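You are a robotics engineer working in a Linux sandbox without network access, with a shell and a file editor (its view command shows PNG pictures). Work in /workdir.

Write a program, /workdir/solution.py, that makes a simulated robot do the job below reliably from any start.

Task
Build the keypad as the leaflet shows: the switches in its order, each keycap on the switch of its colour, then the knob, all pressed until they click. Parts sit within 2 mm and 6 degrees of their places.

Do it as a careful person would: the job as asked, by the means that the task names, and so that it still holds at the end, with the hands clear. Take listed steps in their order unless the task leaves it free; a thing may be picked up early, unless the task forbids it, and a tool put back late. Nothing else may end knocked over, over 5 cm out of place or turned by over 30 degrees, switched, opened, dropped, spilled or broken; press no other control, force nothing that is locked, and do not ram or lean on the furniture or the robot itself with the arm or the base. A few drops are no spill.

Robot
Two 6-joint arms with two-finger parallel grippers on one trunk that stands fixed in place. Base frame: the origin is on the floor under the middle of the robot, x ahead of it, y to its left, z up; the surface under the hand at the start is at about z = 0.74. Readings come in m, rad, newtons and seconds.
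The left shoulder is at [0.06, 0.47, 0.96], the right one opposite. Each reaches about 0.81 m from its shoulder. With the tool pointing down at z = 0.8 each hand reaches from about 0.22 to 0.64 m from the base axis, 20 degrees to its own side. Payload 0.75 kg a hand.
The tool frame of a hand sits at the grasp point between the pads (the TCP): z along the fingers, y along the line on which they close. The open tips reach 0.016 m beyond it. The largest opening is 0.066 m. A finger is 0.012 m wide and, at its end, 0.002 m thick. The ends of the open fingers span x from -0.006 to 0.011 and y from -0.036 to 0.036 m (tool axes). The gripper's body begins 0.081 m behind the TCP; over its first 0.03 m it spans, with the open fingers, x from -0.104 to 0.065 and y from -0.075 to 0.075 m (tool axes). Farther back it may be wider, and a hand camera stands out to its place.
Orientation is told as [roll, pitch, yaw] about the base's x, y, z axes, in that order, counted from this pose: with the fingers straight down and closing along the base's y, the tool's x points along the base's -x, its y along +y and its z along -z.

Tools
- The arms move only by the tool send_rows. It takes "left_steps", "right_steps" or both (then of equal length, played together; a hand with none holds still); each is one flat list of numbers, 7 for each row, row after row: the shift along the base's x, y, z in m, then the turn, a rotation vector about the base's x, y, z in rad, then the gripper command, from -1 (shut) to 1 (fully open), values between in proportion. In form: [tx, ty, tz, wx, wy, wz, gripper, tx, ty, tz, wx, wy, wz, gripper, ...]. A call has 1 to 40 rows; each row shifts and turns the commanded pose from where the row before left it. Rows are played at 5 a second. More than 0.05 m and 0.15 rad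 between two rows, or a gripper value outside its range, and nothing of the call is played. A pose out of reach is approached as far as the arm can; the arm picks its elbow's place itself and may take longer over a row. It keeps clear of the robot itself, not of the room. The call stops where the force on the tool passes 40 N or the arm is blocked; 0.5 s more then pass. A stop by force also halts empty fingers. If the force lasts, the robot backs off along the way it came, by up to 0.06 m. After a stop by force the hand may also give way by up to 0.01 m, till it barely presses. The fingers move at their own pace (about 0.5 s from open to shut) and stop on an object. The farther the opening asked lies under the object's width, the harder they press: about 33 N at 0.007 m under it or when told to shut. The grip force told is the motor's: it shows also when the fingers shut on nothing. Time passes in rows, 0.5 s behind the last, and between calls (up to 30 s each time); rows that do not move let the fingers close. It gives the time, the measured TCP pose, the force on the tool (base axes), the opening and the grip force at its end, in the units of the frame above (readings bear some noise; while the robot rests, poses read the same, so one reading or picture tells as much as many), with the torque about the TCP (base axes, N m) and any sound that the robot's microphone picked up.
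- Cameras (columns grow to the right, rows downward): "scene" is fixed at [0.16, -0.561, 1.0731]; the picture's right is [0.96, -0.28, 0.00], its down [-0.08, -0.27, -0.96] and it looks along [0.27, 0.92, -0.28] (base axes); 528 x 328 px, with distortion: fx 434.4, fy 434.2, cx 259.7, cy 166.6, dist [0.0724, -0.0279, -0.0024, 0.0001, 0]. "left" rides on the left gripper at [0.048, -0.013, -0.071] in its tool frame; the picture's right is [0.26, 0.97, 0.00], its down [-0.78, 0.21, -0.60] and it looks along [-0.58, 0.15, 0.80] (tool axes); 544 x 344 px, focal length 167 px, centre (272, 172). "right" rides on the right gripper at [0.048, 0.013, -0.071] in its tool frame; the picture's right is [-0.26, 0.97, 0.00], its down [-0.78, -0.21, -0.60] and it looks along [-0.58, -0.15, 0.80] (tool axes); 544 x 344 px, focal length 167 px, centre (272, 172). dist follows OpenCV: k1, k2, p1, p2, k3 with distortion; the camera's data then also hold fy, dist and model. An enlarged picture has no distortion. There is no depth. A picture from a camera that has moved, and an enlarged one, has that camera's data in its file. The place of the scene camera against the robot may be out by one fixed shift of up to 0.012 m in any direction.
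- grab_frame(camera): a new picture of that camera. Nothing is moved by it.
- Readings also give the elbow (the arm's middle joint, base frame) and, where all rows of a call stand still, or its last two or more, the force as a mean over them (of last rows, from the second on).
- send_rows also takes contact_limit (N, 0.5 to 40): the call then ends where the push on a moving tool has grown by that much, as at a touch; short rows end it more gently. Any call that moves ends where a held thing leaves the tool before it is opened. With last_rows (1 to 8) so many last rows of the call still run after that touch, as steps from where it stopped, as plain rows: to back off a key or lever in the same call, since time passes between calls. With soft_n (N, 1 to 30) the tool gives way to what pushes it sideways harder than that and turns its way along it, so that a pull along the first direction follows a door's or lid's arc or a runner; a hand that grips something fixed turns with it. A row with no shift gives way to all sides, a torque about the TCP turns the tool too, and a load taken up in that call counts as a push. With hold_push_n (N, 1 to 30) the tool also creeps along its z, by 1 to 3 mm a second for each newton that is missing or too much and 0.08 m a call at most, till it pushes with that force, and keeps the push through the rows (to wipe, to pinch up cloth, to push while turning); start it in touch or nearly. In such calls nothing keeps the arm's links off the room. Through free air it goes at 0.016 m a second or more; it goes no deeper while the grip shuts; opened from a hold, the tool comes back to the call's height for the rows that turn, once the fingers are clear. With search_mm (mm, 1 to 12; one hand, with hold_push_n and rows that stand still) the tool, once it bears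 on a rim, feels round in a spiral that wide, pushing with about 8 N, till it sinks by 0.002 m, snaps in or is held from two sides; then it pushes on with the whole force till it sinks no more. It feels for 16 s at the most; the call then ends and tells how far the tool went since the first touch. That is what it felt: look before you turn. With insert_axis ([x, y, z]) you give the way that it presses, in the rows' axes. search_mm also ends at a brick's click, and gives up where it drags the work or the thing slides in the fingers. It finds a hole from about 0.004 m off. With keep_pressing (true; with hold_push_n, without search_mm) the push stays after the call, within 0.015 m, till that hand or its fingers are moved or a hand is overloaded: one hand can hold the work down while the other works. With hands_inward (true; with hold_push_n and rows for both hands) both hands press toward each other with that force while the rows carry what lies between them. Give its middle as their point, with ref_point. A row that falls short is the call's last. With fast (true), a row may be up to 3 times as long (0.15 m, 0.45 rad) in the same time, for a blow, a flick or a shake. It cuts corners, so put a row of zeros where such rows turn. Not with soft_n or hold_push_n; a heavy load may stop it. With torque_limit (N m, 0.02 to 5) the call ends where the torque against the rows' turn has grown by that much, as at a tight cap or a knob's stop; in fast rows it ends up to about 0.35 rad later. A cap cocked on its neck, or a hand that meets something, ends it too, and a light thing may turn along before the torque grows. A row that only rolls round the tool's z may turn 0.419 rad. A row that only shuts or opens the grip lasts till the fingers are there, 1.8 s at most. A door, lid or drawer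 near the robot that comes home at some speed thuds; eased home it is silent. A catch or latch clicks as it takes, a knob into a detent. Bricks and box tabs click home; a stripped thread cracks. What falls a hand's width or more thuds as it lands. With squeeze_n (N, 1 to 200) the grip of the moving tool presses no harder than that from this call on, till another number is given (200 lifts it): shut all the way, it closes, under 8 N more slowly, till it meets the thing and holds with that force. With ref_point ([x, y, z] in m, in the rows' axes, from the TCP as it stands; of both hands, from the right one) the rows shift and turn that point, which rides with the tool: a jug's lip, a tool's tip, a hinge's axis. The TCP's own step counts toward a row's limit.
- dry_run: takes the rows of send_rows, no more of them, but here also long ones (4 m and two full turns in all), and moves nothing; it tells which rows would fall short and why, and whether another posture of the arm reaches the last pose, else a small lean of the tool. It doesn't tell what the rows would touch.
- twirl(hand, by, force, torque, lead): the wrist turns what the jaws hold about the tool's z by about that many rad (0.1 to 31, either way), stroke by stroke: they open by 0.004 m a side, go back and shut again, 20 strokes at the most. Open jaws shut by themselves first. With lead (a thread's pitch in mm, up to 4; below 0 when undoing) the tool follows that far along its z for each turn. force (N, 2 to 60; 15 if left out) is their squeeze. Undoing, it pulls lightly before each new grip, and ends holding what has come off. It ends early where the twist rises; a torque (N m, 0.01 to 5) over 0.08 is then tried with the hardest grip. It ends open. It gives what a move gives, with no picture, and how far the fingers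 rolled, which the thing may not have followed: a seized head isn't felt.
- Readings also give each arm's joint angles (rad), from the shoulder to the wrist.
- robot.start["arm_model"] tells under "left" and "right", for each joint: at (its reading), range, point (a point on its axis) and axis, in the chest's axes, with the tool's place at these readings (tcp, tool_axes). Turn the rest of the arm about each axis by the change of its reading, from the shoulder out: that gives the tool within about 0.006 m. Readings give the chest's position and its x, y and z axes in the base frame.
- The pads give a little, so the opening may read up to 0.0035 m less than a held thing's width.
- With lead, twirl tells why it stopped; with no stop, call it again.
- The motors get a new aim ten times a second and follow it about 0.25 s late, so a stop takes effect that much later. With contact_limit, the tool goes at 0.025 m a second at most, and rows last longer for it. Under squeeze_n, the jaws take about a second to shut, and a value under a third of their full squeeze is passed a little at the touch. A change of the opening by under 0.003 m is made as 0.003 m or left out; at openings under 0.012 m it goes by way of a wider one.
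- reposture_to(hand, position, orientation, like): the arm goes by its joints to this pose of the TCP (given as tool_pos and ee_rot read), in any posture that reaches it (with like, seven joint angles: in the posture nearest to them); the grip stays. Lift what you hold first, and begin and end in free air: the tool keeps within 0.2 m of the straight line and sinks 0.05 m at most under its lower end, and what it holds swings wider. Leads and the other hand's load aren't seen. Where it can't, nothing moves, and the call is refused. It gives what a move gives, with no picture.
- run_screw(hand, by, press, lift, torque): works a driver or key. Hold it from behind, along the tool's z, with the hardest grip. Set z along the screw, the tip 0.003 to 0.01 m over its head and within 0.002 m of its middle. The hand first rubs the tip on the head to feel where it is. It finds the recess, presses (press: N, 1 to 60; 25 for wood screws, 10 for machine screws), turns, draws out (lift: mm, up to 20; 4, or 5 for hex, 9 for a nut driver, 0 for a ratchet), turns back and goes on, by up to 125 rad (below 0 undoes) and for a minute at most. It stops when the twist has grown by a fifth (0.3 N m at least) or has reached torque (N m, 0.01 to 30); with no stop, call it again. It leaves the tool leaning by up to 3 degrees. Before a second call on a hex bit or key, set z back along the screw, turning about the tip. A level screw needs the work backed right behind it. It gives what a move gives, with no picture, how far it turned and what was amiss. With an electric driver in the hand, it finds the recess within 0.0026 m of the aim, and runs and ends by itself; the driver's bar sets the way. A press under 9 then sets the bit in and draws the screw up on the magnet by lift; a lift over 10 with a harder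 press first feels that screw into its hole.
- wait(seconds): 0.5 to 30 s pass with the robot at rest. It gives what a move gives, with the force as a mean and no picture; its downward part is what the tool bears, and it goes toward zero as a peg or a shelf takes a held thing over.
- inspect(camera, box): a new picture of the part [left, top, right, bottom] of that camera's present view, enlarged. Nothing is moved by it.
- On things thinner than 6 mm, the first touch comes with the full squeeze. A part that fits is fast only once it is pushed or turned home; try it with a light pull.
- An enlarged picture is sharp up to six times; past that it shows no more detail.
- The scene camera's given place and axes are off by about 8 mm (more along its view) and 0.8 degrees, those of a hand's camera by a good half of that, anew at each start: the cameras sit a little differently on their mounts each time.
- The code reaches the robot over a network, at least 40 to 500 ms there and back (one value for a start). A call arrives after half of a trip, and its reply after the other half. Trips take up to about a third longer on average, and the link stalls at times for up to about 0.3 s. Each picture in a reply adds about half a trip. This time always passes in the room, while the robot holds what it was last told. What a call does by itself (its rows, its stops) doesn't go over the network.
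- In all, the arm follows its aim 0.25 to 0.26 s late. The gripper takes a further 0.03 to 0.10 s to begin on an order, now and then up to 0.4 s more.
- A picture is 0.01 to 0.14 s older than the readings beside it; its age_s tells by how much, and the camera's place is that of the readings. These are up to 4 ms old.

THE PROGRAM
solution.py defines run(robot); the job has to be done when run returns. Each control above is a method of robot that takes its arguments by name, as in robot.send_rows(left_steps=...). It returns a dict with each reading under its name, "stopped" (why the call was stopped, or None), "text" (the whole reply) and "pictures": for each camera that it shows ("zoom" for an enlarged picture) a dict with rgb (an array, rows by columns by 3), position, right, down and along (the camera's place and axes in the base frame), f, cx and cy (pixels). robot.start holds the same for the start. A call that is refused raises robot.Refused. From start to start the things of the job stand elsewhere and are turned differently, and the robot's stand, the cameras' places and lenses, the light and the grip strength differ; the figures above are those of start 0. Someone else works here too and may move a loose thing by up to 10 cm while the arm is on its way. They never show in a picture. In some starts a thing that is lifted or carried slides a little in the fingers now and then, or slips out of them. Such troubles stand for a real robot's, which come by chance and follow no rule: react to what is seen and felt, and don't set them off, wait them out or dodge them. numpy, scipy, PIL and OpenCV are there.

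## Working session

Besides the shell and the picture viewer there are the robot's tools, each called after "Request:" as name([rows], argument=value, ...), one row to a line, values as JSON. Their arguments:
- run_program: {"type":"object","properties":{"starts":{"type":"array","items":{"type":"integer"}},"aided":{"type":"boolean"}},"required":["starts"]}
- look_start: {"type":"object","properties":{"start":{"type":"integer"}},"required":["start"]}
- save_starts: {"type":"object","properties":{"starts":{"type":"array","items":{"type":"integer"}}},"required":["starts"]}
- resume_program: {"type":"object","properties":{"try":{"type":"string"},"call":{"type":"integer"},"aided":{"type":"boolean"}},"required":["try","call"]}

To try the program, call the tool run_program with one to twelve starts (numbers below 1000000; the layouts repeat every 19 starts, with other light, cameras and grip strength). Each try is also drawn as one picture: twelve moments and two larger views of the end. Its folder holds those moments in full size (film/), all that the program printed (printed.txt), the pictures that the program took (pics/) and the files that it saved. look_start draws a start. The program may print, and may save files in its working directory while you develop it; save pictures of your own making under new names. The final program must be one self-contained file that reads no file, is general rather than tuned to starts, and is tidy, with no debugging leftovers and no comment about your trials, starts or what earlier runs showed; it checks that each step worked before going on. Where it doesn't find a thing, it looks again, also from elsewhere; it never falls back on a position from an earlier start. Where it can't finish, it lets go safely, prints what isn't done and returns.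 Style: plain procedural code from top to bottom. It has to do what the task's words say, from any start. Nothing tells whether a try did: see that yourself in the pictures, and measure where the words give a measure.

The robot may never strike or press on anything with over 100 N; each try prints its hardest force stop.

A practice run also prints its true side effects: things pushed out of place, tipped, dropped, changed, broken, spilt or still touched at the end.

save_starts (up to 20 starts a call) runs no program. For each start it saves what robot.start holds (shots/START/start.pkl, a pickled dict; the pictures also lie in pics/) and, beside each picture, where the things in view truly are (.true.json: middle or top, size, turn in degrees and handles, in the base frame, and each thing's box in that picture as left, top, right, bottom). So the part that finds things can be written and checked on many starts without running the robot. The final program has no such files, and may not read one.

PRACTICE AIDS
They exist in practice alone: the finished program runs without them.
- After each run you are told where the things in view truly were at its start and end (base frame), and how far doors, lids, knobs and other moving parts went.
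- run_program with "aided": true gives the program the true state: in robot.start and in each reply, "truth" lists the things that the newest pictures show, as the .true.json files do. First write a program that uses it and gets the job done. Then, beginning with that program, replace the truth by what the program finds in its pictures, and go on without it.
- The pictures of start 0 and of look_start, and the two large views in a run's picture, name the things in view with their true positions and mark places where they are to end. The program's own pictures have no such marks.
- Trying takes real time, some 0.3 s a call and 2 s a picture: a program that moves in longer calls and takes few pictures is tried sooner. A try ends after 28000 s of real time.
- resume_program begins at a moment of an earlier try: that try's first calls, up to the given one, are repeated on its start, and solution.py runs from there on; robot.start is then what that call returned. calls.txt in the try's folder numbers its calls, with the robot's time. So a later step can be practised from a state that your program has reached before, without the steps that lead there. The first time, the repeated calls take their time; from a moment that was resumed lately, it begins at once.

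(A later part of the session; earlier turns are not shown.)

```bash
cd /workdir && ls && wc -l src/* && cat src/a_geometry.py src/b_shapes.py src/c_fit.py
```

```text
__pycache__
ana1.py
ana2.py
ana3.py
ana4.py
ana5.py
build.py
calib1.py
calib2.py
calib3.py
dev.py
devlib.py
exp1.py
exp2.py
fing.py
fing2.py
fing3.py
fing4.py
fitlib.py
kin.py
lay.py
lib.py
mont.py
pics
reach.py
runs
shots
show.sh
solution.py
src
start0
t_find.py
tile.py
tmp
vis.py
whole.py
   77 src/a_geometry.py
  113 src/b_shapes.py
  106 src/c_fit.py
  199 src/d_arm.py
  106 src/e_look.py
  107 src/f_find.py
  145 src/g_plan.py
  149 src/h_search.py
  182 src/i_job.py
 1184 total
"""Builds the keypad: switches in the leaflet's order, keycaps by colour, then the knob.

Every thing is located by fitting an edge model to enlarged pictures of a hand camera. Poses are 4x4
matrices. A hand's pose is that of its fingertips: z up along the fingers, y along the closing line,
x away from the camera.
"""
import cv2
import numpy as np
from scipy.spatial import ConvexHull
from scipy.spatial.transform import Rotation
from dev import *  #dev

MM = 0.001
UP = np.array([0.0, 0.0, 1.0])
TABLE = 0.74
PLATE = TABLE + 19 * MM


# ---------------------------------------------------------------- poses

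def frame(rot=None, pos=(0, 0, 0)):
    pose = np.eye(4)
    if rot is not None:
        pose[:3, :3] = rot
    pose[:3, 3] = pos
    return pose


def turn(vector):
    return cv2.Rodrigues(np.asarray(vector, float))[0]


def spin(angle, pos=(0, 0, 0)):
    return frame(turn([0, 0, angle]), pos)


def shifted(pose, shift):
    return frame(pose[:3, :3], pose[:3, 3] + shift)


def inv(pose):
    return frame(pose[:3, :3].T, -pose[:3, :3].T @ pose[:3, 3])


def apply(pose, points):
    return np.asarray(points) @ pose[:3, :3].T + pose[:3, 3]


def gap(a, b):
    """Shift and turn from pose a to pose b, in the outer axes."""
    return np.r_[b[:3, 3] - a[:3, 3], Rotation.from_matrix(b[:3, :3] @ a[:3, :3].T).as_rotvec()]


def offset(a, b):
    """Shift and turn from pose a to pose b, in the axes of a."""
    return gap(np.eye(4), inv(a) @ b)


def tilt_of(pose):
    """The turn about a level axis that takes the vertical to the pose's z."""
    axis = np.cross(UP, pose[:3, 2])
    size = np.linalg.norm(axis)
    return axis * np.arctan2(size, pose[2, 2]) / max(size, 1e-9)


def yaw_of(pose):
    level = turn(-tilt_of(pose)) @ pose[:3, :3]
    return np.arctan2(level[1, 0], level[0, 0])


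def unit(vector):
    return vector / np.linalg.norm(vector)


def wrapped(angle):
    return (angle + np.pi) % (2 * np.pi) - np.pi


# ---------------------------------------------------------------- shapes (sizes in mm)

def box(half_x, half_y, z, x=0.0, y=0.0):
    return np.array([[x + i * half_x, y + j * half_y, z] for i, j in ((1, 1), (-1, 1), (-1, -1), (1, -1))]) * MM


def square(half, z, x=0.0):
    return box(half, half, z, x)


def circle(radius, z, x=0.0, count=32):
    angles = np.arange(count) * 2 * np.pi / count
    return np.c_[x + radius * np.cos(angles), radius * np.sin(angles), np.full(count, z)] * MM


def solid(*rings):
    """The planes of the convex body around these points."""
    return np.unique(ConvexHull(np.vstack(rings)).equations.round(7), axis=0)


def loop(ring, dark=0):
    """Edges round a ring; dark says that the inside is the darker side."""
    return [(a, b, dark) for a, b in zip(ring, np.roll(ring, -1, axis=0))]


def posts(lower, upper):
    return [(a, b, 0) for a, b in zip(lower, upper)]


def model(edges, solids, piece=2.5 * MM):
    """Cuts edges into short pieces; solids are the bodies that may hide them."""
    pieces, dark = [], []
    for a, b, shade in edges:
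        count = round(np.linalg.norm(b - a) / piece)
        cuts = np.linspace(0.06, 0.94, count + 1) if count > 1 else [0.15, 0.85]
        pieces += [(a + (b - a) * s, a + (b - a) * t) for s, t in zip(cuts, cuts[1:])]
        dark += [shade] * (len(cuts) - 1)
    return {"pieces": np.array(pieces), "dark": np.array(dark), "solids": solids}


def switch_shape(hf=7.83, zf=1.79, ht=6.26, zt=6.18, hd=3.62, zs=10.11, arm=2.03, th=0.61):
    foot, waist, top = square(hf, 0), square(hf, zf), square(ht, zt)
    bars = [(box(x, y, zt), box(x, y, zs)) for x, y in ((arm, th), (th, arm))]
    quarter = np.array([[arm, th, zs], [th, th, zs], [th, arm, zs]]) * MM
    cross = np.vstack([apply(spin(k * np.pi / 2), quarter) for k in range(4)])
    edges = loop(foot) + loop(waist) + loop(top) + posts(waist, top) + loop(square(hd, zt + 0.05), 1) + loop(cross)
    return model(edges, [solid(foot, waist, top), solid(*bars[0]), solid(*bars[1])])


def cap_shape(hf=8.85, hw=8.75, zf=4.52, ht=6.85, zt=11.35):
    foot, waist, top = square(hf, 0), square(hw, zf), square(ht, zt)
    return model(loop(foot) + loop(waist) + loop(top) + posts(foot, waist) + posts(waist, top), [solid(foot, waist, top)])


def knob_shape(r=10.96, h=15.94, rt=10.96):
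    foot, top = circle(r, 0), circle(rt, h)
    return model(loop(foot, 1) + loop(top), [solid(foot, top)])


def case_shape(L=76.0, W=25.85, x0=-54.9, hh=7.05, zh=-0.4, xs=56.0, rs=2.1, zs=13.5, y0=-2.0):
    edges = loop(box(L, W, 0, 0, y0)) + loop(circle(rs, zs, xs, 8))
    for k in range(5):
        edges += loop(square(hh, zh, x0 + 19.05 * k), 1)
    return model(edges, [solid(circle(3, 0, xs, 12), circle(3, zs - 2, xs, 12), circle(rs, zs, xs, 12))], 4 * MM)


def leaflet_shape():
    """The lower edge of the leaning leaflet and its view of the keypad from above."""
    edges = [(np.array([-0.05, 0, 0]), np.array([0.21, 0, 0]), 0)] + loop(box(92, 31.5, 0, 101, 44.7), 1)
    edges += loop(circle(13, 0, 169, 12) + [0, 47.1 * MM, 0], 1)
    for point in PRINTED_KEYS:
        edges += loop(square(10.8, 0) + point)
    return joined([(model(edges, [], 10 * MM), BOARD)])


def finger_shape(width):
    """The outline of both fingertips as the hand's camera sees them, and the room they take."""
    edges, solids = [], []
    for s in (-1, 1):
        y = width / 2 / MM - 0.1
        near, far, outer = np.array([[-5.1, s * y, 0], [5.1, s * y, 0], [-4.85, s * (y + 1.88), 0]]) * MM
        edges += [(near, far, s), (far, far + 16 * MM * np.array([0.34, 0.09 * s, 1]), s),
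                  (outer + 16 * MM * np.array([-0.2, 0.43 * s, 1]), outer, s)]
        solids.append(solid(box(5.6, 1.4, -0.5, 0, s * (y + 1)), box(23, 10, 60, 4, s * (y + 14))))
    return model(edges, []), solids


def joined(placed):
    """One model of several (shape, pose) pairs."""
    return {"pieces": np.vstack([apply(pose, shape["pieces"]) for shape, pose in placed]),
            "dark": np.concatenate([shape["dark"] for shape, _ in placed]),
            "solids": [planes @ inv(pose) for shape, pose in placed for planes in shape["solids"]]}


BOARD = frame(turn([np.radians(63.2), 0, 0]))
PRINTED_KEYS = np.array([[34.6 + 23.05 * k, 47.1, 0] for k in range(5)]) * MM
SHAPES = {"switch": switch_shape(), "cap": cap_shape(), "knob": knob_shape(), "case": case_shape(), "leaflet": leaflet_shape()}
WIDTH = {"switch": 15.6 * MM, "cap": 18 * MM, "knob": 22 * MM}
TOP = {"switch": 10 * MM, "cap": 11.5 * MM, "knob": 16 * MM}
RESTS_AT = {"switch": TABLE + 4.95 * MM, "cap": TABLE, "knob": TABLE, "case": PLATE, "leaflet": TABLE}
SEAT = {"switch": 0.0, "cap": 7 * MM, "knob": 1.8 * MM}


def seat_of(kind, place):
    """Where a part belongs, in the case's axes."""
    return frame(None, [(56 if kind == "knob" else -54.9 + 19.05 * place) * MM, 0, SEAT[kind]])


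def keypad_shape(seated):
    """The case with the parts that are on it, given as (kind, pose) pairs."""
    return joined([(SHAPES["case"], np.eye(4))] + [(SHAPES[kind], pose) for kind, pose in seated])


# ---------------------------------------------------------------- fitting a shape to pictures

def camera_pose(pic):
    u, _, vt = np.linalg.svd(np.array([pic["right"], pic["down"], pic["along"]]).T)
    return frame(u @ vt, pic["position"])


def project(pic, points):
    """Pixels of points given in the camera's axes."""
    return points[..., :2] / np.maximum(points[..., 2:], 1e-4) * pic["f"] + [pic["cx"] - 0.5, pic["cy"] - 0.5]


def hidden(points, solids, eye):
    result = np.zeros(len(points), bool)
    for planes in solids:
        depth = points @ planes[:, :3].T + planes[:, 3] + 0.03 * MM
        rate = (eye - points) @ planes[:, :3].T
        crossing = -depth / np.where(np.abs(rate) < 1e-12, 1e-12, rate)
        result |= np.where(rate < 0, crossing, 0).max(axis=1) < np.where(rate >= 0, crossing, 1).min(axis=1).clip(max=1)
    return result


def visible(pic, shape, pose):
    """The pieces that show in a picture, and the pixels of their ends."""
    ends = apply(pose, shape["pieces"])
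    pixels = project(pic, ends)
    rows, columns = pic["rgb"].shape[:2]
    inside = ((pixels > 3) & (pixels < [columns - 4, rows - 4])).all(axis=(1, 2)) & (ends[..., 2] > 0.01).all(axis=1)
    index = np.flatnonzero(inside & (np.linalg.norm(pixels[:, 1] - pixels[:, 0], axis=1) > 1))
    covered = hidden(shape["pieces"][index].reshape(-1, 3), shape["solids"], inv(pose)[:3, 3])
    covered |= hidden(ends[index].reshape(-1, 3), pic["in front"], np.zeros(3))
    index = index[~covered.reshape(-1, 2).any(axis=1)]
    return index, pixels[index]


def normals(pixels):
    along = pixels[:, 1] - pixels[:, 0]
    return along[:, ::-1] * [1, -1] / np.linalg.norm(along, axis=1, keepdims=True)


def contrast(change, dark):
    """How strong a change of colour is; none where it runs against the expected shade."""
    return np.linalg.norm(change, axis=-1) * (change.sum(axis=-1) * dark <= 0)


def find_edges(pic, pixels, dark, reach):
    """For each piece the best edge within reach pixels across it: normal, pixel and strength."""
    normal = normals(pixels)
    steps = np.arange(-reach - 1.5, reach + 1.6, 0.5)
    line = pixels[:, :1] + np.linspace(0, 1, 9)[:, None] * (pixels[:, 1:] - pixels[:, :1])
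    grid = (line[:, :, None] + steps[:, None] * normal[:, None, None]).astype(np.float32)
    strip = cv2.remap(pic["smooth"], grid.reshape(-1, len(steps), 2), None, cv2.INTER_LINEAR, borderMode=cv2.BORDER_REPLICATE)
    strip = strip.reshape(len(pixels), 9, len(steps), 3).mean(axis=1)
    slope = contrast(strip[:, 2:] - strip[:, :-2], dark[:, None])
    middle = slope[:, 1:-1]
    score = middle * (middle >= slope[:, :-2]) * (middle > slope[:, 2:]) / (1 + (2 * steps[2:-2] / reach) ** 2)
    best = score.argmax(axis=1)
    a, b, c = (slope[np.arange(len(pixels)), best + k] for k in range(3))
    shift = steps[best + 2] + np.clip(0.25 * (a - c) / np.minimum(a - 2 * b + c, -1e-6), -0.5, 0.5)
    return normal, pixels.mean(axis=1) + normal * shift[:, None], b * (score.max(axis=1) > 0)


def fit(pics, shape, pose, sigma, reaches=(8, 6, 4, 3, 2, 2)):
    """Refines a pose in the camera's axes. Also gives the share of the pieces that lie on an edge."""
    prior, stiffness = pose, 1 / np.asarray(sigma) ** 2
    for reach in reaches:
        marks = []
        for pic in pics:
            index, pixels = visible(pic, shape, pose)
            if len(index):
                marks.append((pic, shape["pieces"][index].mean(axis=1), *find_edges(pic, pixels, shape["dark"][index], reach)))
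        if sum(len(mark[1]) for mark in marks) < 12:
            return prior, 0.0
        for _ in range(4):
            slopes, misses, trusts = [], [], []
            for pic, points, normal, found, strength in marks:
                seen = apply(pose, points)
                slope = np.c_[normal, -(normal * seen[:, :2]).sum(axis=1) / seen[:, 2]] * (pic["f"] / seen[:, 2:]) @ pose[:3, :3]
                slopes.append(np.c_[slope, np.cross(points, slope)])
                misses.append(((found - project(pic, seen)) * normal).sum(axis=1))
                trusts.append(strength ** 2 / (strength ** 2 + 9))
            slope, miss, trust = np.vstack(slopes), np.concatenate(misses), np.concatenate(trusts)
            weight = trust / (1 + (miss / (0.3 * reach)) ** 2)
            step = np.linalg.solve(slope.T @ (slope * weight[:, None]) + np.diag(stiffness),
                                   slope.T @ (weight * miss) + stiffness * offset(pose, prior))
            pose = pose @ frame(turn(step[3:]), step[:3])
    return pose, float(np.mean(trust * (np.abs(miss) < 1)))


def slide(pic, shape, pose, reach):
    """Slides a shape across the picture, by up to reach pixels, to where its edges match best."""
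    index, pixels = visible(pic, shape, pose)
    if len(index) < 12:
        return pose
    image = cv2.copyMakeBorder(cv2.GaussianBlur(pic["smooth"], (0, 0), 1.2), reach, reach, reach, reach, cv2.BORDER_REPLICATE)
    by_u, by_v = cv2.Sobel(image, -1, 1, 0) / 8, cv2.Sobel(image, -1, 0, 1) / 8
    score = 0
    for (u, v), normal, dark in zip(pixels.mean(axis=1).round().astype(int), normals(pixels).tolist(), shape["dark"][index]):
        window = np.s_[v:v + 2 * reach + 1, u:u + 2 * reach + 1]
        strength = contrast(by_u[window] * normal[0] + by_v[window] * normal[1], dark)
        score = score + strength / (strength + 5)
    v, u = np.unravel_index(score.argmax(), score.shape)
    depth = apply(pose, shape["pieces"][index].mean(axis=(0, 1)))[2]
    return shifted(pose, np.array([u - reach, v - reach, 0]) * depth / pic["f"])
```

```bash
cd /workdir && cat src/d_arm.py src/e_look.py
```

```text
# ---------------------------------------------------------------- the arms

JOINTS = [0, 1, 3, 4, 5, 6]
STIFFNESS = np.array([43, 265, 227, 10.4, 37, 10.4])
TIPS = frame(np.diag([-1.0, 1, -1]), [3 * MM, 0, 16 * MM])


def read_tips(reply, name):
    rot = Rotation.from_euler("xyz", reply[name + "_ee_rot"]).as_matrix()
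    return frame(rot @ TIPS[:3, :3], reply[name + "_tool_pos"]) @ TIPS


def new_arm(robot, name):
    start = robot.start
    links = start["arm_model"][name]
    chest = frame(np.array(start["chest axes"]).T, start["chest position"])
    u, _, vt = np.linalg.svd(np.array(links["tool_axes"]).T)
    pic = robot.grab_frame(camera=name)["pictures"][name]
    read = read_tips(start, name)
    mount = inv(read) @ camera_pose(pic)
    arm = {"robot": robot, "name": name, "lens": {key: pic[key] for key in ("f", "cx", "cy")},
           "size": np.array(pic["rgb"].shape[1::-1]), "told mount": mount, "mount": mount,
           "zero": np.array(links["at"])[JOINTS], "range": np.array(links["range"])[JOINTS],
           "points": apply(chest, np.array(links["point"])[JOINTS]),
           "axes": [unit(chest[:3, :3] @ axis) for axis in np.array(links["axis"])[JOINTS]],
           "hand": chest @ frame(u @ vt, links["tcp"]) @ TIPS,
           "aim": read, "side": np.zeros(6), "tilt": np.eye(3), "lift": 0.0, "held": None, "clicked": False,
           "opening": start[name + "_grip_width"]}
    arm["joints"] = arm["zero"]
    take_readings(arm, start)
    return arm


def forward(arm, joints):
    """The hand's pose at these joint angles, and how it moves with each."""
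    pose, points, axes = np.eye(4), [], []
    for axis, point, angle in zip(arm["axes"], arm["points"], joints - arm["zero"]):
        points.append(apply(pose, point))
        axes.append(pose[:3, :3] @ axis)
        rot = turn(axis * angle)
        pose = pose @ frame(rot, point - rot @ point)
    pose = pose @ arm["hand"]
    return pose, np.vstack([np.cross(axes, pose[:3, 3] - np.array(points)).T, np.transpose(axes)])


def solve(arm, pose, joints):
    """Joint angles for a pose, searched from the given ones, and whether they reach it."""
    for _ in range(20):
        reached, slopes = forward(arm, joints)
        miss = gap(reached, pose)
        if np.abs(miss).max() < 1e-5:
            return joints, True
        step = np.linalg.solve(slopes.T @ slopes + 1e-6 * np.eye(6), slopes.T @ miss)
        joints = joints + step / max(1, np.abs(step).max() / 0.4)
    return joints, False


def outward(arm, pose):
    return unit((pose[:3, 3] - arm["points"][0]) * [1, 1, 0])


def radius(arm, pose):
    return np.linalg.norm((pose[:3, 3] - arm["points"][0])[:2])


def corrected(arm, read):
    """The readings are tilted and too high or low by what the camera last showed; this takes it out."""
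    return frame(arm["tilt"] @ read[:3, :3], read[:3, 3] + arm["lift"] * UP)


def as_read(arm, pose):
    return frame(arm["tilt"].T @ pose[:3, :3], pose[:3, 3] - arm["lift"] * UP)


def hand(arm):
    return corrected(arm, arm["read"])


def take_readings(arm, reply):
    name = arm["name"]
    arm["read"] = read_tips(reply, name)
    arm["joints"] = solve(arm, arm["read"], np.array(reply[name + "_joint angles"])[JOINTS])[0]
    arm["width"] = reply[name + "_grip_width"]
    arm["force"] = np.array(reply.get(name + "_mean force", reply[name + "_wrist_force"]))


def send(arm, aims, **options):
    """Commands the hand through these poses. Tells whether it got through unhindered."""
    rows = [[*gap(a @ inv(TIPS), b @ inv(TIPS)), np.clip(arm["opening"] / 0.033 - 1, -1, 1)]
            for a, b in zip([arm["aim"]] + aims, aims)]
    lag = arm["aim"][:3, 3] - arm["read"][:3, 3]
    for first in range(0, len(rows), 40):
        steps = [float(value) for row in rows[first:first + 40] for value in row]
        reply = arm["robot"].send_rows(**{arm["name"] + "_steps": steps}, **options)
        take_readings(arm, reply)
        arm["clicked"] = arm["clicked"] or any(
            line.startswith("heard") and ("snap" in line or "click" in line) for line in reply["text"].splitlines())
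        log_move(arm, aims, reply)  #dev
        if reply["stopped"] or "out of reach" in reply["text"]:
            arm["aim"] = arm["read"] if reply["stopped"] else shifted(arm["read"], lag)
            return False
    arm["aim"] = aims[-1]
    return True


def set_opening(arm, opening):
    arm["opening"] = opening
    return send(arm, [arm["aim"]] * 2)


def play(arm, pose):
    """How far each joint trails its command while it moves; the shoulder's grows with its load."""
    return np.array([4.5, 24 * radius(arm, pose), 5.5, 1.5, 2.5, 3]) * 0.001


def sweep(arm, poses, **options):
    """Leads the hand through close-set poses, with each joint's command ahead by its play."""
    joints, side = arm["joints"], arm["side"]
    bias = gap(forward(arm, joints + side * play(arm, arm["read"]))[0], arm["aim"])
    aims = []
    for pose in poses:
        ahead, reached = solve(arm, as_read(arm, pose), joints)
        if reached:
            side = np.clip(side + (ahead - joints) / 0.002, -1, 1)
            joints = ahead
        aim = forward(arm, joints + side * play(arm, pose))[0]
        aims += line(aims[-1] if aims else arm["aim"], frame(turn(bias[3:]) @ aim[:3, :3], aim[:3, 3] + bias[:3]), 0.045, 0.14)
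    arm["side"] = side
    return send(arm, aims + aims[-1:], **options)


def line(a, b, step=0.025, angle=0.11):
    """Evenly set poses from just after a to b."""
    change = gap(a, b)
    count = int(max(np.linalg.norm(change[:3]) / step, np.linalg.norm(change[3:]) / angle)) + 1
    return [frame(turn(change[3:] * s) @ a[:3, :3], a[:3, 3] + change[:3] * s) for s in np.arange(1, count + 1) / count]


def creep(arm, shift):
    """A small shift of the command; the hand follows it closely while no joint turns back."""
    aims = line(arm["aim"], shifted(arm["aim"], shift), 0.004)
    return send(arm, aims + aims[-1:])


def upward(pose, height):
    """Poses straight up, close-set at first, where the joints turn back."""
    near = shifted(pose, min(height, 0.004) * UP)
    return line(pose, near, 0.002) + line(near, shifted(pose, height * UP), 0.012) if height > 0 else []


def rise(arm, height):
    return sweep(arm, upward(hand(arm), height))


def choose_slant(arm, goal, towards=UP):
    """Sets the way down to a goal: a little outward and sideways, so that no joint stops or turns back on it."""
    out = outward(arm, goal)
    across = np.cross(UP, out)
    arm["slant"] = 0.25 * out + np.copysign(0.25, across @ towards) * across - UP


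def above(arm, goal, height):
    return shifted(goal, -height * arm["slant"])


def run_in(arm, goal, height):
    """Comes down the slant to a height over the goal, in the goal's attitude."""
    a, b = above(arm, goal, height + 0.012), above(arm, goal, height)
    return sweep(arm, line(hand(arm), a) + line(a, b, 0.005))


def creep_to(arm, goal, heights):
    return all(creep(arm, above(arm, goal, height)[:3, 3] - hand(arm)[:3, 3]) for height in heights)


def lower(arm, distance):
    """Creeps on down, by a distance at the most, till something holds the hand back or clicks."""
    start = arm["read"][2, 3]
    for asked in np.arange(0.0025, distance + 0.0025, 0.0025):
        if not creep(arm, arm["slant"] * [0.001, 0.001, 0.0025]) or arm["clicked"] or asked - (start - arm["read"][2, 3]) > 0.002:
            return True
    return False


def press(arm, limit):
    """Pushes straight down ever harder, till a click is heard or the force is at its limit, and eases off."""
    start, slopes = arm["aim"], forward(arm, arm["joints"])[1]
    per_newton = slopes @ (slopes[:3].T @ -UP / STIFFNESS)
    aims, force = [], 0
    while not arm["clicked"] and arm["force"][2] < limit and force < limit + 15:
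        force += np.clip(limit + 1 - arm["force"][2], 2, 4)
        aims.append(frame(turn(per_newton[3:] * force) @ start[:3, :3], start[:3, 3] + per_newton[:3] * force))
        if not send(arm, aims[-1:] * 2):
            return arm["clicked"]
    log("  pressed", arm["clicked"], arm["force"], "cmd", force)  #dev
    send(arm, aims[-2::-2] + [start])
    return arm["clicked"]


# ---------------------------------------------------------------- looking with a hand's camera

def eye(arm):
    return hand(arm) @ arm["mount"]


def look(arm, point, zoom):
    """An enlarged picture round a point, with the bodies that stand in front: the fingers and what they hold."""
    half = arm["size"] / 2 / zoom
    centre = np.clip(project(arm["lens"], apply(inv(eye(arm)), point)), half + 0.01, arm["size"] - half - 0.01)
    reply = arm["robot"].inspect(camera=arm["name"], box=[float(value) for value in (*(centre - half), *(centre + half))])
    pic = dict(reply["pictures"]["zoom"])
    arm["read"] = camera_pose(pic) @ inv(arm["told mount"])
    pic["smooth"] = cv2.GaussianBlur(pic["rgb"].astype(np.float32), (0, 0), 0.7)
    bodies = finger_shape(arm["width"])[1]
    if arm["held"]:
        bodies += [planes @ inv(arm["held"]["in hand"]) for planes in SHAPES[arm["held"]["kind"]]["solids"]]
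    pic["in front"] = [planes @ arm["mount"] for planes in bodies]
    log_truth(reply)  #dev
    return pic


def calibrate(arm):
    """Finds how the camera really sits on the hand from where it sees the fingertips."""
    pic = look(arm, hand(arm)[:3, 3], 3)
    pic["in front"] = []
    shape = finger_shape(arm["width"])[0]
    fits = [fit([pic], shape, slide(pic, shape, shifted(inv(arm["told mount"]), depth * MM * UP), 75), [0.01] * 3 + [0.002] * 3)
            for depth in (-10, -5, 0, 5, 10)]
    pose, quality = max(fits, key=lambda found: found[1])
    log("calibrate", arm["name"], round(quality, 2), fmt(offset(inv(arm["told mount"]), pose)))  #dev
    show([pic], shape, pose, "fingers")  #dev
    if quality > 0.8:
        arm["mount"] = inv(pose)


def stand(arm, kind, seen):
    """Takes a pose in the camera's axes as that of a thing upright on the table, and corrects the readings by it."""
    arm["tilt"] = turn(-tilt_of(eye(arm) @ seen)) @ arm["tilt"]
    arm["lift"] += RESTS_AT[kind] - (eye(arm) @ seen)[2, 3]
    return eye(arm) @ seen


def best_fit(arm, pics, guesses, reach, sigma):
    """Fits each (shape, pose) guess from up to reach away. Gives the best: its index, its pose as seen, its quality."""
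    fits = []
    for shape, pose in guesses:
        seen = inv(eye(arm)) @ pose
        pixels = int(reach * pics[0]["f"] / np.linalg.norm(seen[:3, 3]))
        fits.append(fit(pics, shape, slide(pics[0], shape, seen, pixels) if pixels else seen, sigma))
    index = int(np.argmax([quality for _, quality in fits]))
    log("  fit", sys._getframe(1).f_code.co_name, np.round([q for _, q in fits], 2), "vs guess", fmt(gap(guesses[index][1], eye(arm) @ fits[index][0])), "tilt", np.degrees(tilt_of(frame(arm["tilt"]))).round(1), round(arm["lift"] * 1000, 1))  #dev
    show(pics, guesses[index][0], fits[index][0], sys._getframe(1).f_code.co_name)  #dev
    return index, *fits[index]


def sight_part(arm, part, reach):
    """Renews the pose of a loose part, and tells whether it is still there."""
    pic = look(arm, apply(part["pose"], 0.004 * UP), 6)
    _, seen, quality = best_fit(arm, [pic], [(SHAPES[part["kind"]], part["pose"])], reach, [0.004] * 3 + [0.01, 0.01, 0.1])
    if quality > 0.45:
        part["pose"] = stand(arm, part["kind"], seen)
    return quality > 0.45


def sight_keypad(arm, world, seat, reach, extra=()):
    """Renews the pose of the case with all that sits on it, from a wide picture and a close one of the given seat."""
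    centre = apply(world["case"], seat[:3, 3])
    pics = [look(arm, (centre + world["case"][:3, 3]) / 2, 1.7), look(arm, centre, 4)]
    sigma = [0.004] * 3 + [0.01, 0.01, 0.03] if reach else [0.001] * 3 + [0.002] * 3
    shape = keypad_shape(world["seated"] + list(extra))
    yaws = (0, -0.035, 0.035) if reach > 0.005 else (0,)
    guesses = [(shape, world["case"] @ seat @ spin(yaw) @ inv(seat)) for yaw in yaws]
    _, seen, quality = best_fit(arm, pics, guesses, reach, sigma)
    if quality > 0.4:
        world["case"] = stand(arm, "case", seen)
    return quality > 0.4


def sight_seated(arm, world, kind, seat):
    """How far a part is from its seat, as shift and turn; None where it is not seen there."""
    pose = world["case"] @ seat
    pic = look(arm, apply(pose, 0.004 * UP), 6)
    _, seen, quality = best_fit(arm, [pic], [(SHAPES[kind], pose)], 0.004, [0.004] * 3 + [0.03] * 3)
    log("  seated", kind, fmt(offset(pose, eye(arm) @ seen)))  #dev
    return offset(pose, eye(arm) @ seen) if quality > 0.4 else None


def holding(arm):
    return arm["held"] is not None and arm["width"] > 0.55 * WIDTH[arm["held"]["kind"]]


def sight_held(arm):
    """Checks that the part is still between the fingers and measures how it sits there."""
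    if not holding(arm):
        return False
    part = arm["held"]
    pic = look(arm, apply(hand(arm) @ part["in hand"], 0.004 * UP), 6)
    pic["in front"] = pic["in front"][:2]
    guesses = [(SHAPES[part["kind"]], hand(arm) @ part["in hand"])]
    _, seen, quality = best_fit(arm, [pic], guesses, 0.004, [0.003] * 3 + [0.01, 0.05, 0.01])
    log("  held", fmt(offset(np.eye(4), arm["mount"] @ seen)), "width", arm["width"])  #dev
    if quality > 0.4:
        part["in hand"] = arm["mount"] @ seen
    return quality > 0.4
```

```bash
cd /workdir && cat src/f_find.py src/g_plan.py
```

```text
# ---------------------------------------------------------------- finding things by their colours

CELL = 2 * MM
GRID = np.stack(np.mgrid[0.1:0.9:CELL, -0.6:0.6:CELL], axis=-1)
WOOD = (0.17, 0.34)
HUES = {"wood": (0, 0), "floor": (0.2, 0.06), "dark floor": (0.33, 0.45), "neutral": (-0.13, -0.25),
        "green": (-0.7, 0.15), "red": (0.65, -0.15), "blue": (-0.55, -0.7), "yellow": (0.02, 0.65)}
VIVID = ("green", "red", "blue", "yellow")


def blur(image, cells):
    return cv2.GaussianBlur(image.astype(np.float32), (0, 0), cells)


def grown(mask, cells):
    disc = cv2.getStructuringElement(cv2.MORPH_ELLIPSE, (2 * cells + 1, 2 * cells + 1))
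    return cv2.dilate(mask.astype(np.uint8), disc) > 0


def cell_of(point):
    return tuple(np.clip((point[:2] - GRID[0, 0]) / CELL, 0, np.array(GRID.shape[:2]) - 1).round().astype(int))


def colour_masks(pic):
    """Sorts the pixels by colour. Hues are log ratios of red, green and blue, counted from the table's wood."""
    logs = np.log(pic["smooth"] + 8)
    hue, light = logs[..., :2] - logs[..., 1:], logs.mean(axis=2)
    wood = np.linalg.norm(hue - WOOD, axis=2) < 0.1
    hue -= np.median(hue[wood], axis=0) if wood.mean() > 0.03 else WOOD
    light -= np.median(light[wood] if wood.mean() > 0.03 else light)
    nearest = np.argmin([np.linalg.norm(hue - centre, axis=2) for centre in HUES.values()], axis=0)
    masks = {name: nearest == index for index, name in enumerate(HUES)}
    masks["wood"] &= light > -1
    light -= blur(light * masks["wood"], 20) / blur(masks["wood"] + 0.01, 20)
    masks["white"] = masks["neutral"] & (light > 0.12)
    masks["black"] = masks["neutral"] & (light < -0.55)
    masks["grey"] = masks["neutral"] & ~masks["white"] & ~masks["black"]
    masks["pale"] = masks["grey"] | masks["white"]
    masks["vivid"] = np.any([masks[name] for name in VIVID], axis=0)
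    masks["shown"] = np.ones_like(wood)
    return masks


def top_view(pic, camera, masks, height):
    """The masks laid on a level plane."""
    points = apply(inv(camera), np.dstack([GRID, np.full(GRID.shape[:2], height)]))
    pixels = project(pic, points).clip(-9, 9999).astype(np.float32)
    return {name: cv2.remap(mask.astype(np.uint8), pixels, None, cv2.INTER_NEAREST) > 0 for name, mask in masks.items()}


def find_spots(view):
    """Patches of a part's size that lie on the wood, as (colour, place) pairs."""
    spots = []
    for hue in VIVID + ("neutral",):
        patches = view[hue] & ~grown(view["blue"], 2) if hue == "neutral" else view[hue]
        patches = grown(~grown(~patches, 1), 1)
        count, labels, stats, _ = cv2.connectedComponentsWithStats(grown(patches, 1).astype(np.uint8))
        for label in np.flatnonzero(stats[:, 2:4].max(axis=1) < 30):
            patch = (labels == label) & patches
            ring = grown(patch, 5) & ~grown(patch, 2)
            colour = hue if hue in VIVID else max(("white", "black"), key=lambda name: view[name][patch].sum())
            if (20 < patch.sum() < 330 and view["shown"][grown(patch, 2)].all() and view["wood"][ring].mean() > 0.5
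                    and view[colour][patch].mean() > 0.15):
                spots.append((colour, np.append(GRID[patch].mean(axis=0), TABLE)))
    return spots


def find_pattern(view, groups, yaws):
    """The pose at which groups of marks (mm) lie best on their colours, after the product of the shares that do."""
    maps = {colour: blur(view[colour], 1.5) for colour, _ in groups}
    best = (0, np.eye(4))
    for yaw in yaws:
        score = 1
        for colour, marks in groups:
            kernel = np.zeros((101, 101), np.float32)
            cells = (np.array(marks) @ turn([0, 0, yaw])[:2, :2].T * MM / CELL).round().astype(int) + 50
            kernel[tuple(cells.T)] = 1 / len(marks)
            score = score * cv2.filter2D(maps[colour], -1, kernel, borderType=cv2.BORDER_CONSTANT)
        if score.max() > best[0]:
            best = (float(score.max()), spin(yaw, [*GRID.reshape(-1, 2)[score.argmax()], TABLE]))
    return best


def find_case(pic, camera, masks):
    """Finds the case as a pale bar on the wood; which end is which stays open."""
    along = range(-70, 71, 14)
    groups = [("pale", [(x, y) for x in along for y in (-19, -13, 13, 19)]),
              ("wood", [(x, y) for x in along for y in (36, 42)]),
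              ("wood", [(x, y) for x in along for y in (-36, -42)]),
              ("wood", [(x, y) for x in (-94, -87, 87, 94) for y in (-16, 0, 16)])]
    score, pose = find_pattern(top_view(pic, camera, masks, TABLE + 0.012), groups, np.radians(range(0, 180, 4)))
    log("  find_case", round(score, 2), pose[:2, 3] * 1000, round(np.degrees(yaw_of(pose))))  #dev
    return score, shifted(pose, (PLATE - TABLE) * UP)


def find_leaflet(pic, camera, masks):
    """Finds the leaflet by the row of keys in its view from above."""
    middle = apply(BOARD, PRINTED_KEYS[2])
    groups = [("vivid", [(23 * k + x, 0) for k in range(-2, 3) for x in (-5, 5)]),
              ("black", [(83, 0), (93, 0)]),
              ("grey", [(x, 20) for x in range(-46, 93, 23)] + [(-66, 0), (66, 0)]),
              ("grey", [(x, -21) for x in range(-46, 93, 23)])]
    score, pose = find_pattern(top_view(pic, camera, masks, TABLE + middle[2]), groups, np.radians(range(-180, 1, 4)))
    log("  find_leaflet", round(score, 2), pose[:2, 3] * 1000, round(np.degrees(yaw_of(pose))))  #dev
    return score, pose @ frame(None, middle * [-1, -1, 0])


# ---------------------------------------------------------------- reach, room and routes

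TRAVEL = TABLE + 0.065
BODY = np.array([[90, 0, 128, 40], [-52, 15, 97, 24], [-52, -15, 97, 24], [0, 60, 112, 36], [0, -60, 112, 36],
                 [0, 0, 125, 50], [0, 0, 190, 56]]) * MM
LEANS = (0, 0.13, -0.13, 0.26, -0.26, 0.39, -0.39, 0.52, -0.52, 0.65, 0.78)
SPARE = 12 * MM
GRIP_HEIGHT = {"switch": -1 * MM, "cap": 1 * MM, "knob": 5 * MM}


def hand_balls(opening):
    """The hand as balls (middle and radius); those of its body include a margin."""
    fingers = [[x, side * (opening / 2 / MM + 2 + 0.43 * z), z, 0] for z in (0, 6, 12, 20, 30, 45, 70)
               for side in (-1, 1) for x in (-5 - 0.2 * z, 0, 5 + 0.34 * z)]
    return np.vstack([BODY, np.array(fingers) * MM])


def box_distance(points, low, high):
    beyond = np.maximum(np.array(low) - points, points - np.array(high))
    return np.linalg.norm(beyond.clip(min=0), axis=1) + beyond.max(axis=1).clip(max=0)


def clearance(world, pose, balls):
    """The least distance from the hand to table, trunk, leaflet, case and all parts but the one at its tips."""
    points = apply(pose, balls[:, :3])
    distances = [np.where(balls[:, 3] > 0, points[:, 2] - TABLE, 1), box_distance(points, (-1, -0.6, 0), (0.16, 0.6, 0.87))]
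    if world["leaflet"] is not None:
        distances.append(box_distance(apply(inv(world["leaflet"] @ BOARD), points), (-0.22, -0.1, -0.2), (0.22, 0.3, 0.005)))
    if world["case"] is not None:
        local = apply(inv(world["case"]), points)
        distances += [box_distance(local, (-0.076, -0.028, -1), (0.076, 0.024, 0)),
                      box_distance(local, (-0.064, -0.01, -1), (0.067, 0.01, 0.019))]
    for _, place in world["spots"]:
        if np.linalg.norm((place - pose[:3, 3])[:2]) > 0.016:
            distances.append(np.maximum(np.linalg.norm((points - place)[:, :2], axis=1) - 0.012, points[:, 2] - TABLE - 0.016))
    return (np.min(distances, axis=0) - balls[:, 3]).min()


def stretch(arm, pose):
    """The distance from shoulder to wrist."""
    return np.linalg.norm(apply(as_read(arm, pose) @ inv(arm["hand"]), arm["points"][4]) - arm["points"][1])


def posture(arm, pose):
    """Joint angles for a pose, with the elbow up and the wrist well bent; None where there are none."""
    if stretch(arm, pose) > 0.592:
        return None
    joints = arm["zero"].copy()
    joints[0] += np.cross(outward(arm, arm["hand"]), outward(arm, pose)) @ arm["axes"][0]
    joints[5] += wrapped(yaw_of(pose) - yaw_of(forward(arm, joints)[0])) * arm["axes"][5][2]
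    joints, reached = solve(arm, as_read(arm, pose), joints)
    joints = wrapped(joints)
    inside = ((joints > arm["range"][:, 0] + 0.05) & (joints < arm["range"][:, 1] - 0.05)).all()
    return joints if reached and inside and joints[4] > 0.3 else None


def effort(world, arm, pose, balls):
    """How awkward a pose is; infinite where it is out of reach or something is in the way."""
    room = clearance(world, pose, balls)
    joints = posture(arm, pose) if room > -0.006 and stretch(arm, pose) < 0.587 else None
    if joints is None or abs(joints[5]) > 2.9:
        return np.inf
    overhang = np.linalg.norm((apply(pose, BODY[0, :3]) - world["case"][:3, 3])[:2])
    return (np.linalg.norm(tilt_of(pose)) + 15 * max(0, stretch(arm, pose) - 0.568) + 50 * max(0, 0.008 - room)
            + 3 * max(0, overhang - 0.3) + 0.02 * abs(joints[5] - arm["joints"][5]) + 0.2 * max(0, 0.7 - joints[4]))


def route(arm, goal, height):
    """Poses up to a height, across by the joints' shortest way, and down to the goal; None where that is out of reach."""
    start = hand(arm)
    first, last = (shifted(pose, max(0, height - pose[2, 3]) * UP) for pose in (start, goal))
    (a, reached), b = solve(arm, as_read(arm, first), arm["joints"]), posture(arm, last)
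    if b is None or not reached:
        return None
    count = int((np.abs(b - a) / [0.06, 0.07, 0.11, 0.11, 0.11, 0.12]).max()) + 1
    across = []
    for share in np.arange(1, count + 1) / count:
        across.append(corrected(arm, forward(arm, a + (b - a) * share)[0]))
        across[-1][2, 3] = first[2, 3] + (last[2, 3] - first[2, 3]) * share
    return upward(start, first[2, 3] - start[2, 3]), across, line(last, goal)


def travel(world, arm, goal, lowest=TRAVEL):
    """Goes to a pose by the lowest route that is clear."""
    balls = hand_balls(arm["opening"] or arm["width"])
    for height in lowest + np.array([0, 0.03, 0.06, 0.1, 0.15, 0.24]):
        legs = route(arm, goal, height)
        if legs and min(clearance(world, pose, balls) for pose in legs[1]) > 0:
            log("  travel", arm["name"], round(height - TABLE, 3), [len(leg) for leg in legs])  #dev
            return sweep(arm, sum(legs, []))
    log("  NO ROUTE", arm["name"], goal[:3, 3])  #dev
    return False


def grip_on(kind, lean):
    """The hand's pose in a part's axes. It leans about its closing line, a positive lean lowering the camera."""
    height = max(GRIP_HEIGHT[kind], TABLE - RESTS_AT[kind] + (1 + 5.1 * abs(np.sin(lean))) * MM)
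    return frame(turn([0, -lean, 0]), [4 * MM * np.sin(lean), 0, height])


def easiest(world, arm, pose, turns, grip, balls):
    """Of a part's pose turned by equal steps, the one that is best held with this grip, after its effort."""
    poses = [pose @ spin(2 * np.pi * step / turns) for step in range(turns)]
    return min(((effort(world, arm, pose @ grip, balls), pose) for pose in poses), key=lambda option: option[0])


def plan_pick(world, arm, part, lean):
    turns = 12 if part["kind"] == "knob" else 4
    return easiest(world, arm, part["pose"], turns, grip_on(part["kind"], lean), hand_balls(WIDTH[part["kind"]] + SPARE))


def plan_seat(world, arm, kind, place, grip):
    """The fingers close across the row, for there is no room between the keys."""
    cost, pose = easiest(world, arm, world["case"] @ seat_of(kind, place), 12 if kind == "knob" else 2, grip, BODY)
    return cost, inv(world["case"]) @ pose


def plan_aside(world, arm, part):
    """A pose for the held part on free wood, well within the main arm's reach. It may stand tilted, to drop flat."""
    table = ~grown(~grown(world["table"], 4), 22)
    places = np.c_[GRID[::8, ::8][table[::8, ::8]], np.zeros(table[::8, ::8].sum())] + RESTS_AT[part["kind"]] * UP
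    reach = np.linalg.norm((places - world["main"]["points"][0])[:, :2], axis=1)
    costs = np.linalg.norm((places - hand(arm)[:3, 3])[:, :2], axis=1) + 5 * (reach - 0.53).clip(min=0)
    grip, balls = inv(part["in hand"]), hand_balls(WIDTH[part["kind"]] + SPARE)
    options = []
    for index in np.argsort(costs):
        others = [np.linalg.norm((place - places[index])[:2]) for _, place in world["spots"]]
        if min(others, default=1) > 0.045 and is_apart(world, places[index]):
            for tilt in (0, 0.2, 0.4):
                tip = frame(turn([0, np.sign(-grip[0, 2]) * tilt, 0]), [0, 0, WIDTH[part["kind"]] / 2 * np.sin(tilt)])
                cost, pose = easiest(world, arm, frame(None, places[index]), 12, tip @ grip, balls)
                options.append((cost + 1.3 * tilt + 3 * costs[index], pose @ tip))
            if sum(np.isfinite(option[0]) for option in options) > 8 or len(options) > 150:
                break
    cost, pose = min(options, key=lambda option: option[0], default=(np.inf, None))
    return pose if np.isfinite(cost) else None


def is_apart(world, place):
    """Whether a place leaves the hand room from case, leaflet and trunk."""
    point = np.array([place])
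    return (box_distance(apply(inv(world["case"]), point), (-0.076, -0.028, -1), (0.076, 0.024, 1))[0] > 0.04
            and box_distance(apply(inv(world["leaflet"]), point), (-0.21, 0, -1), (0.21, 0.2, 1))[0] > 0.07 and place[0] > 0.26)
```

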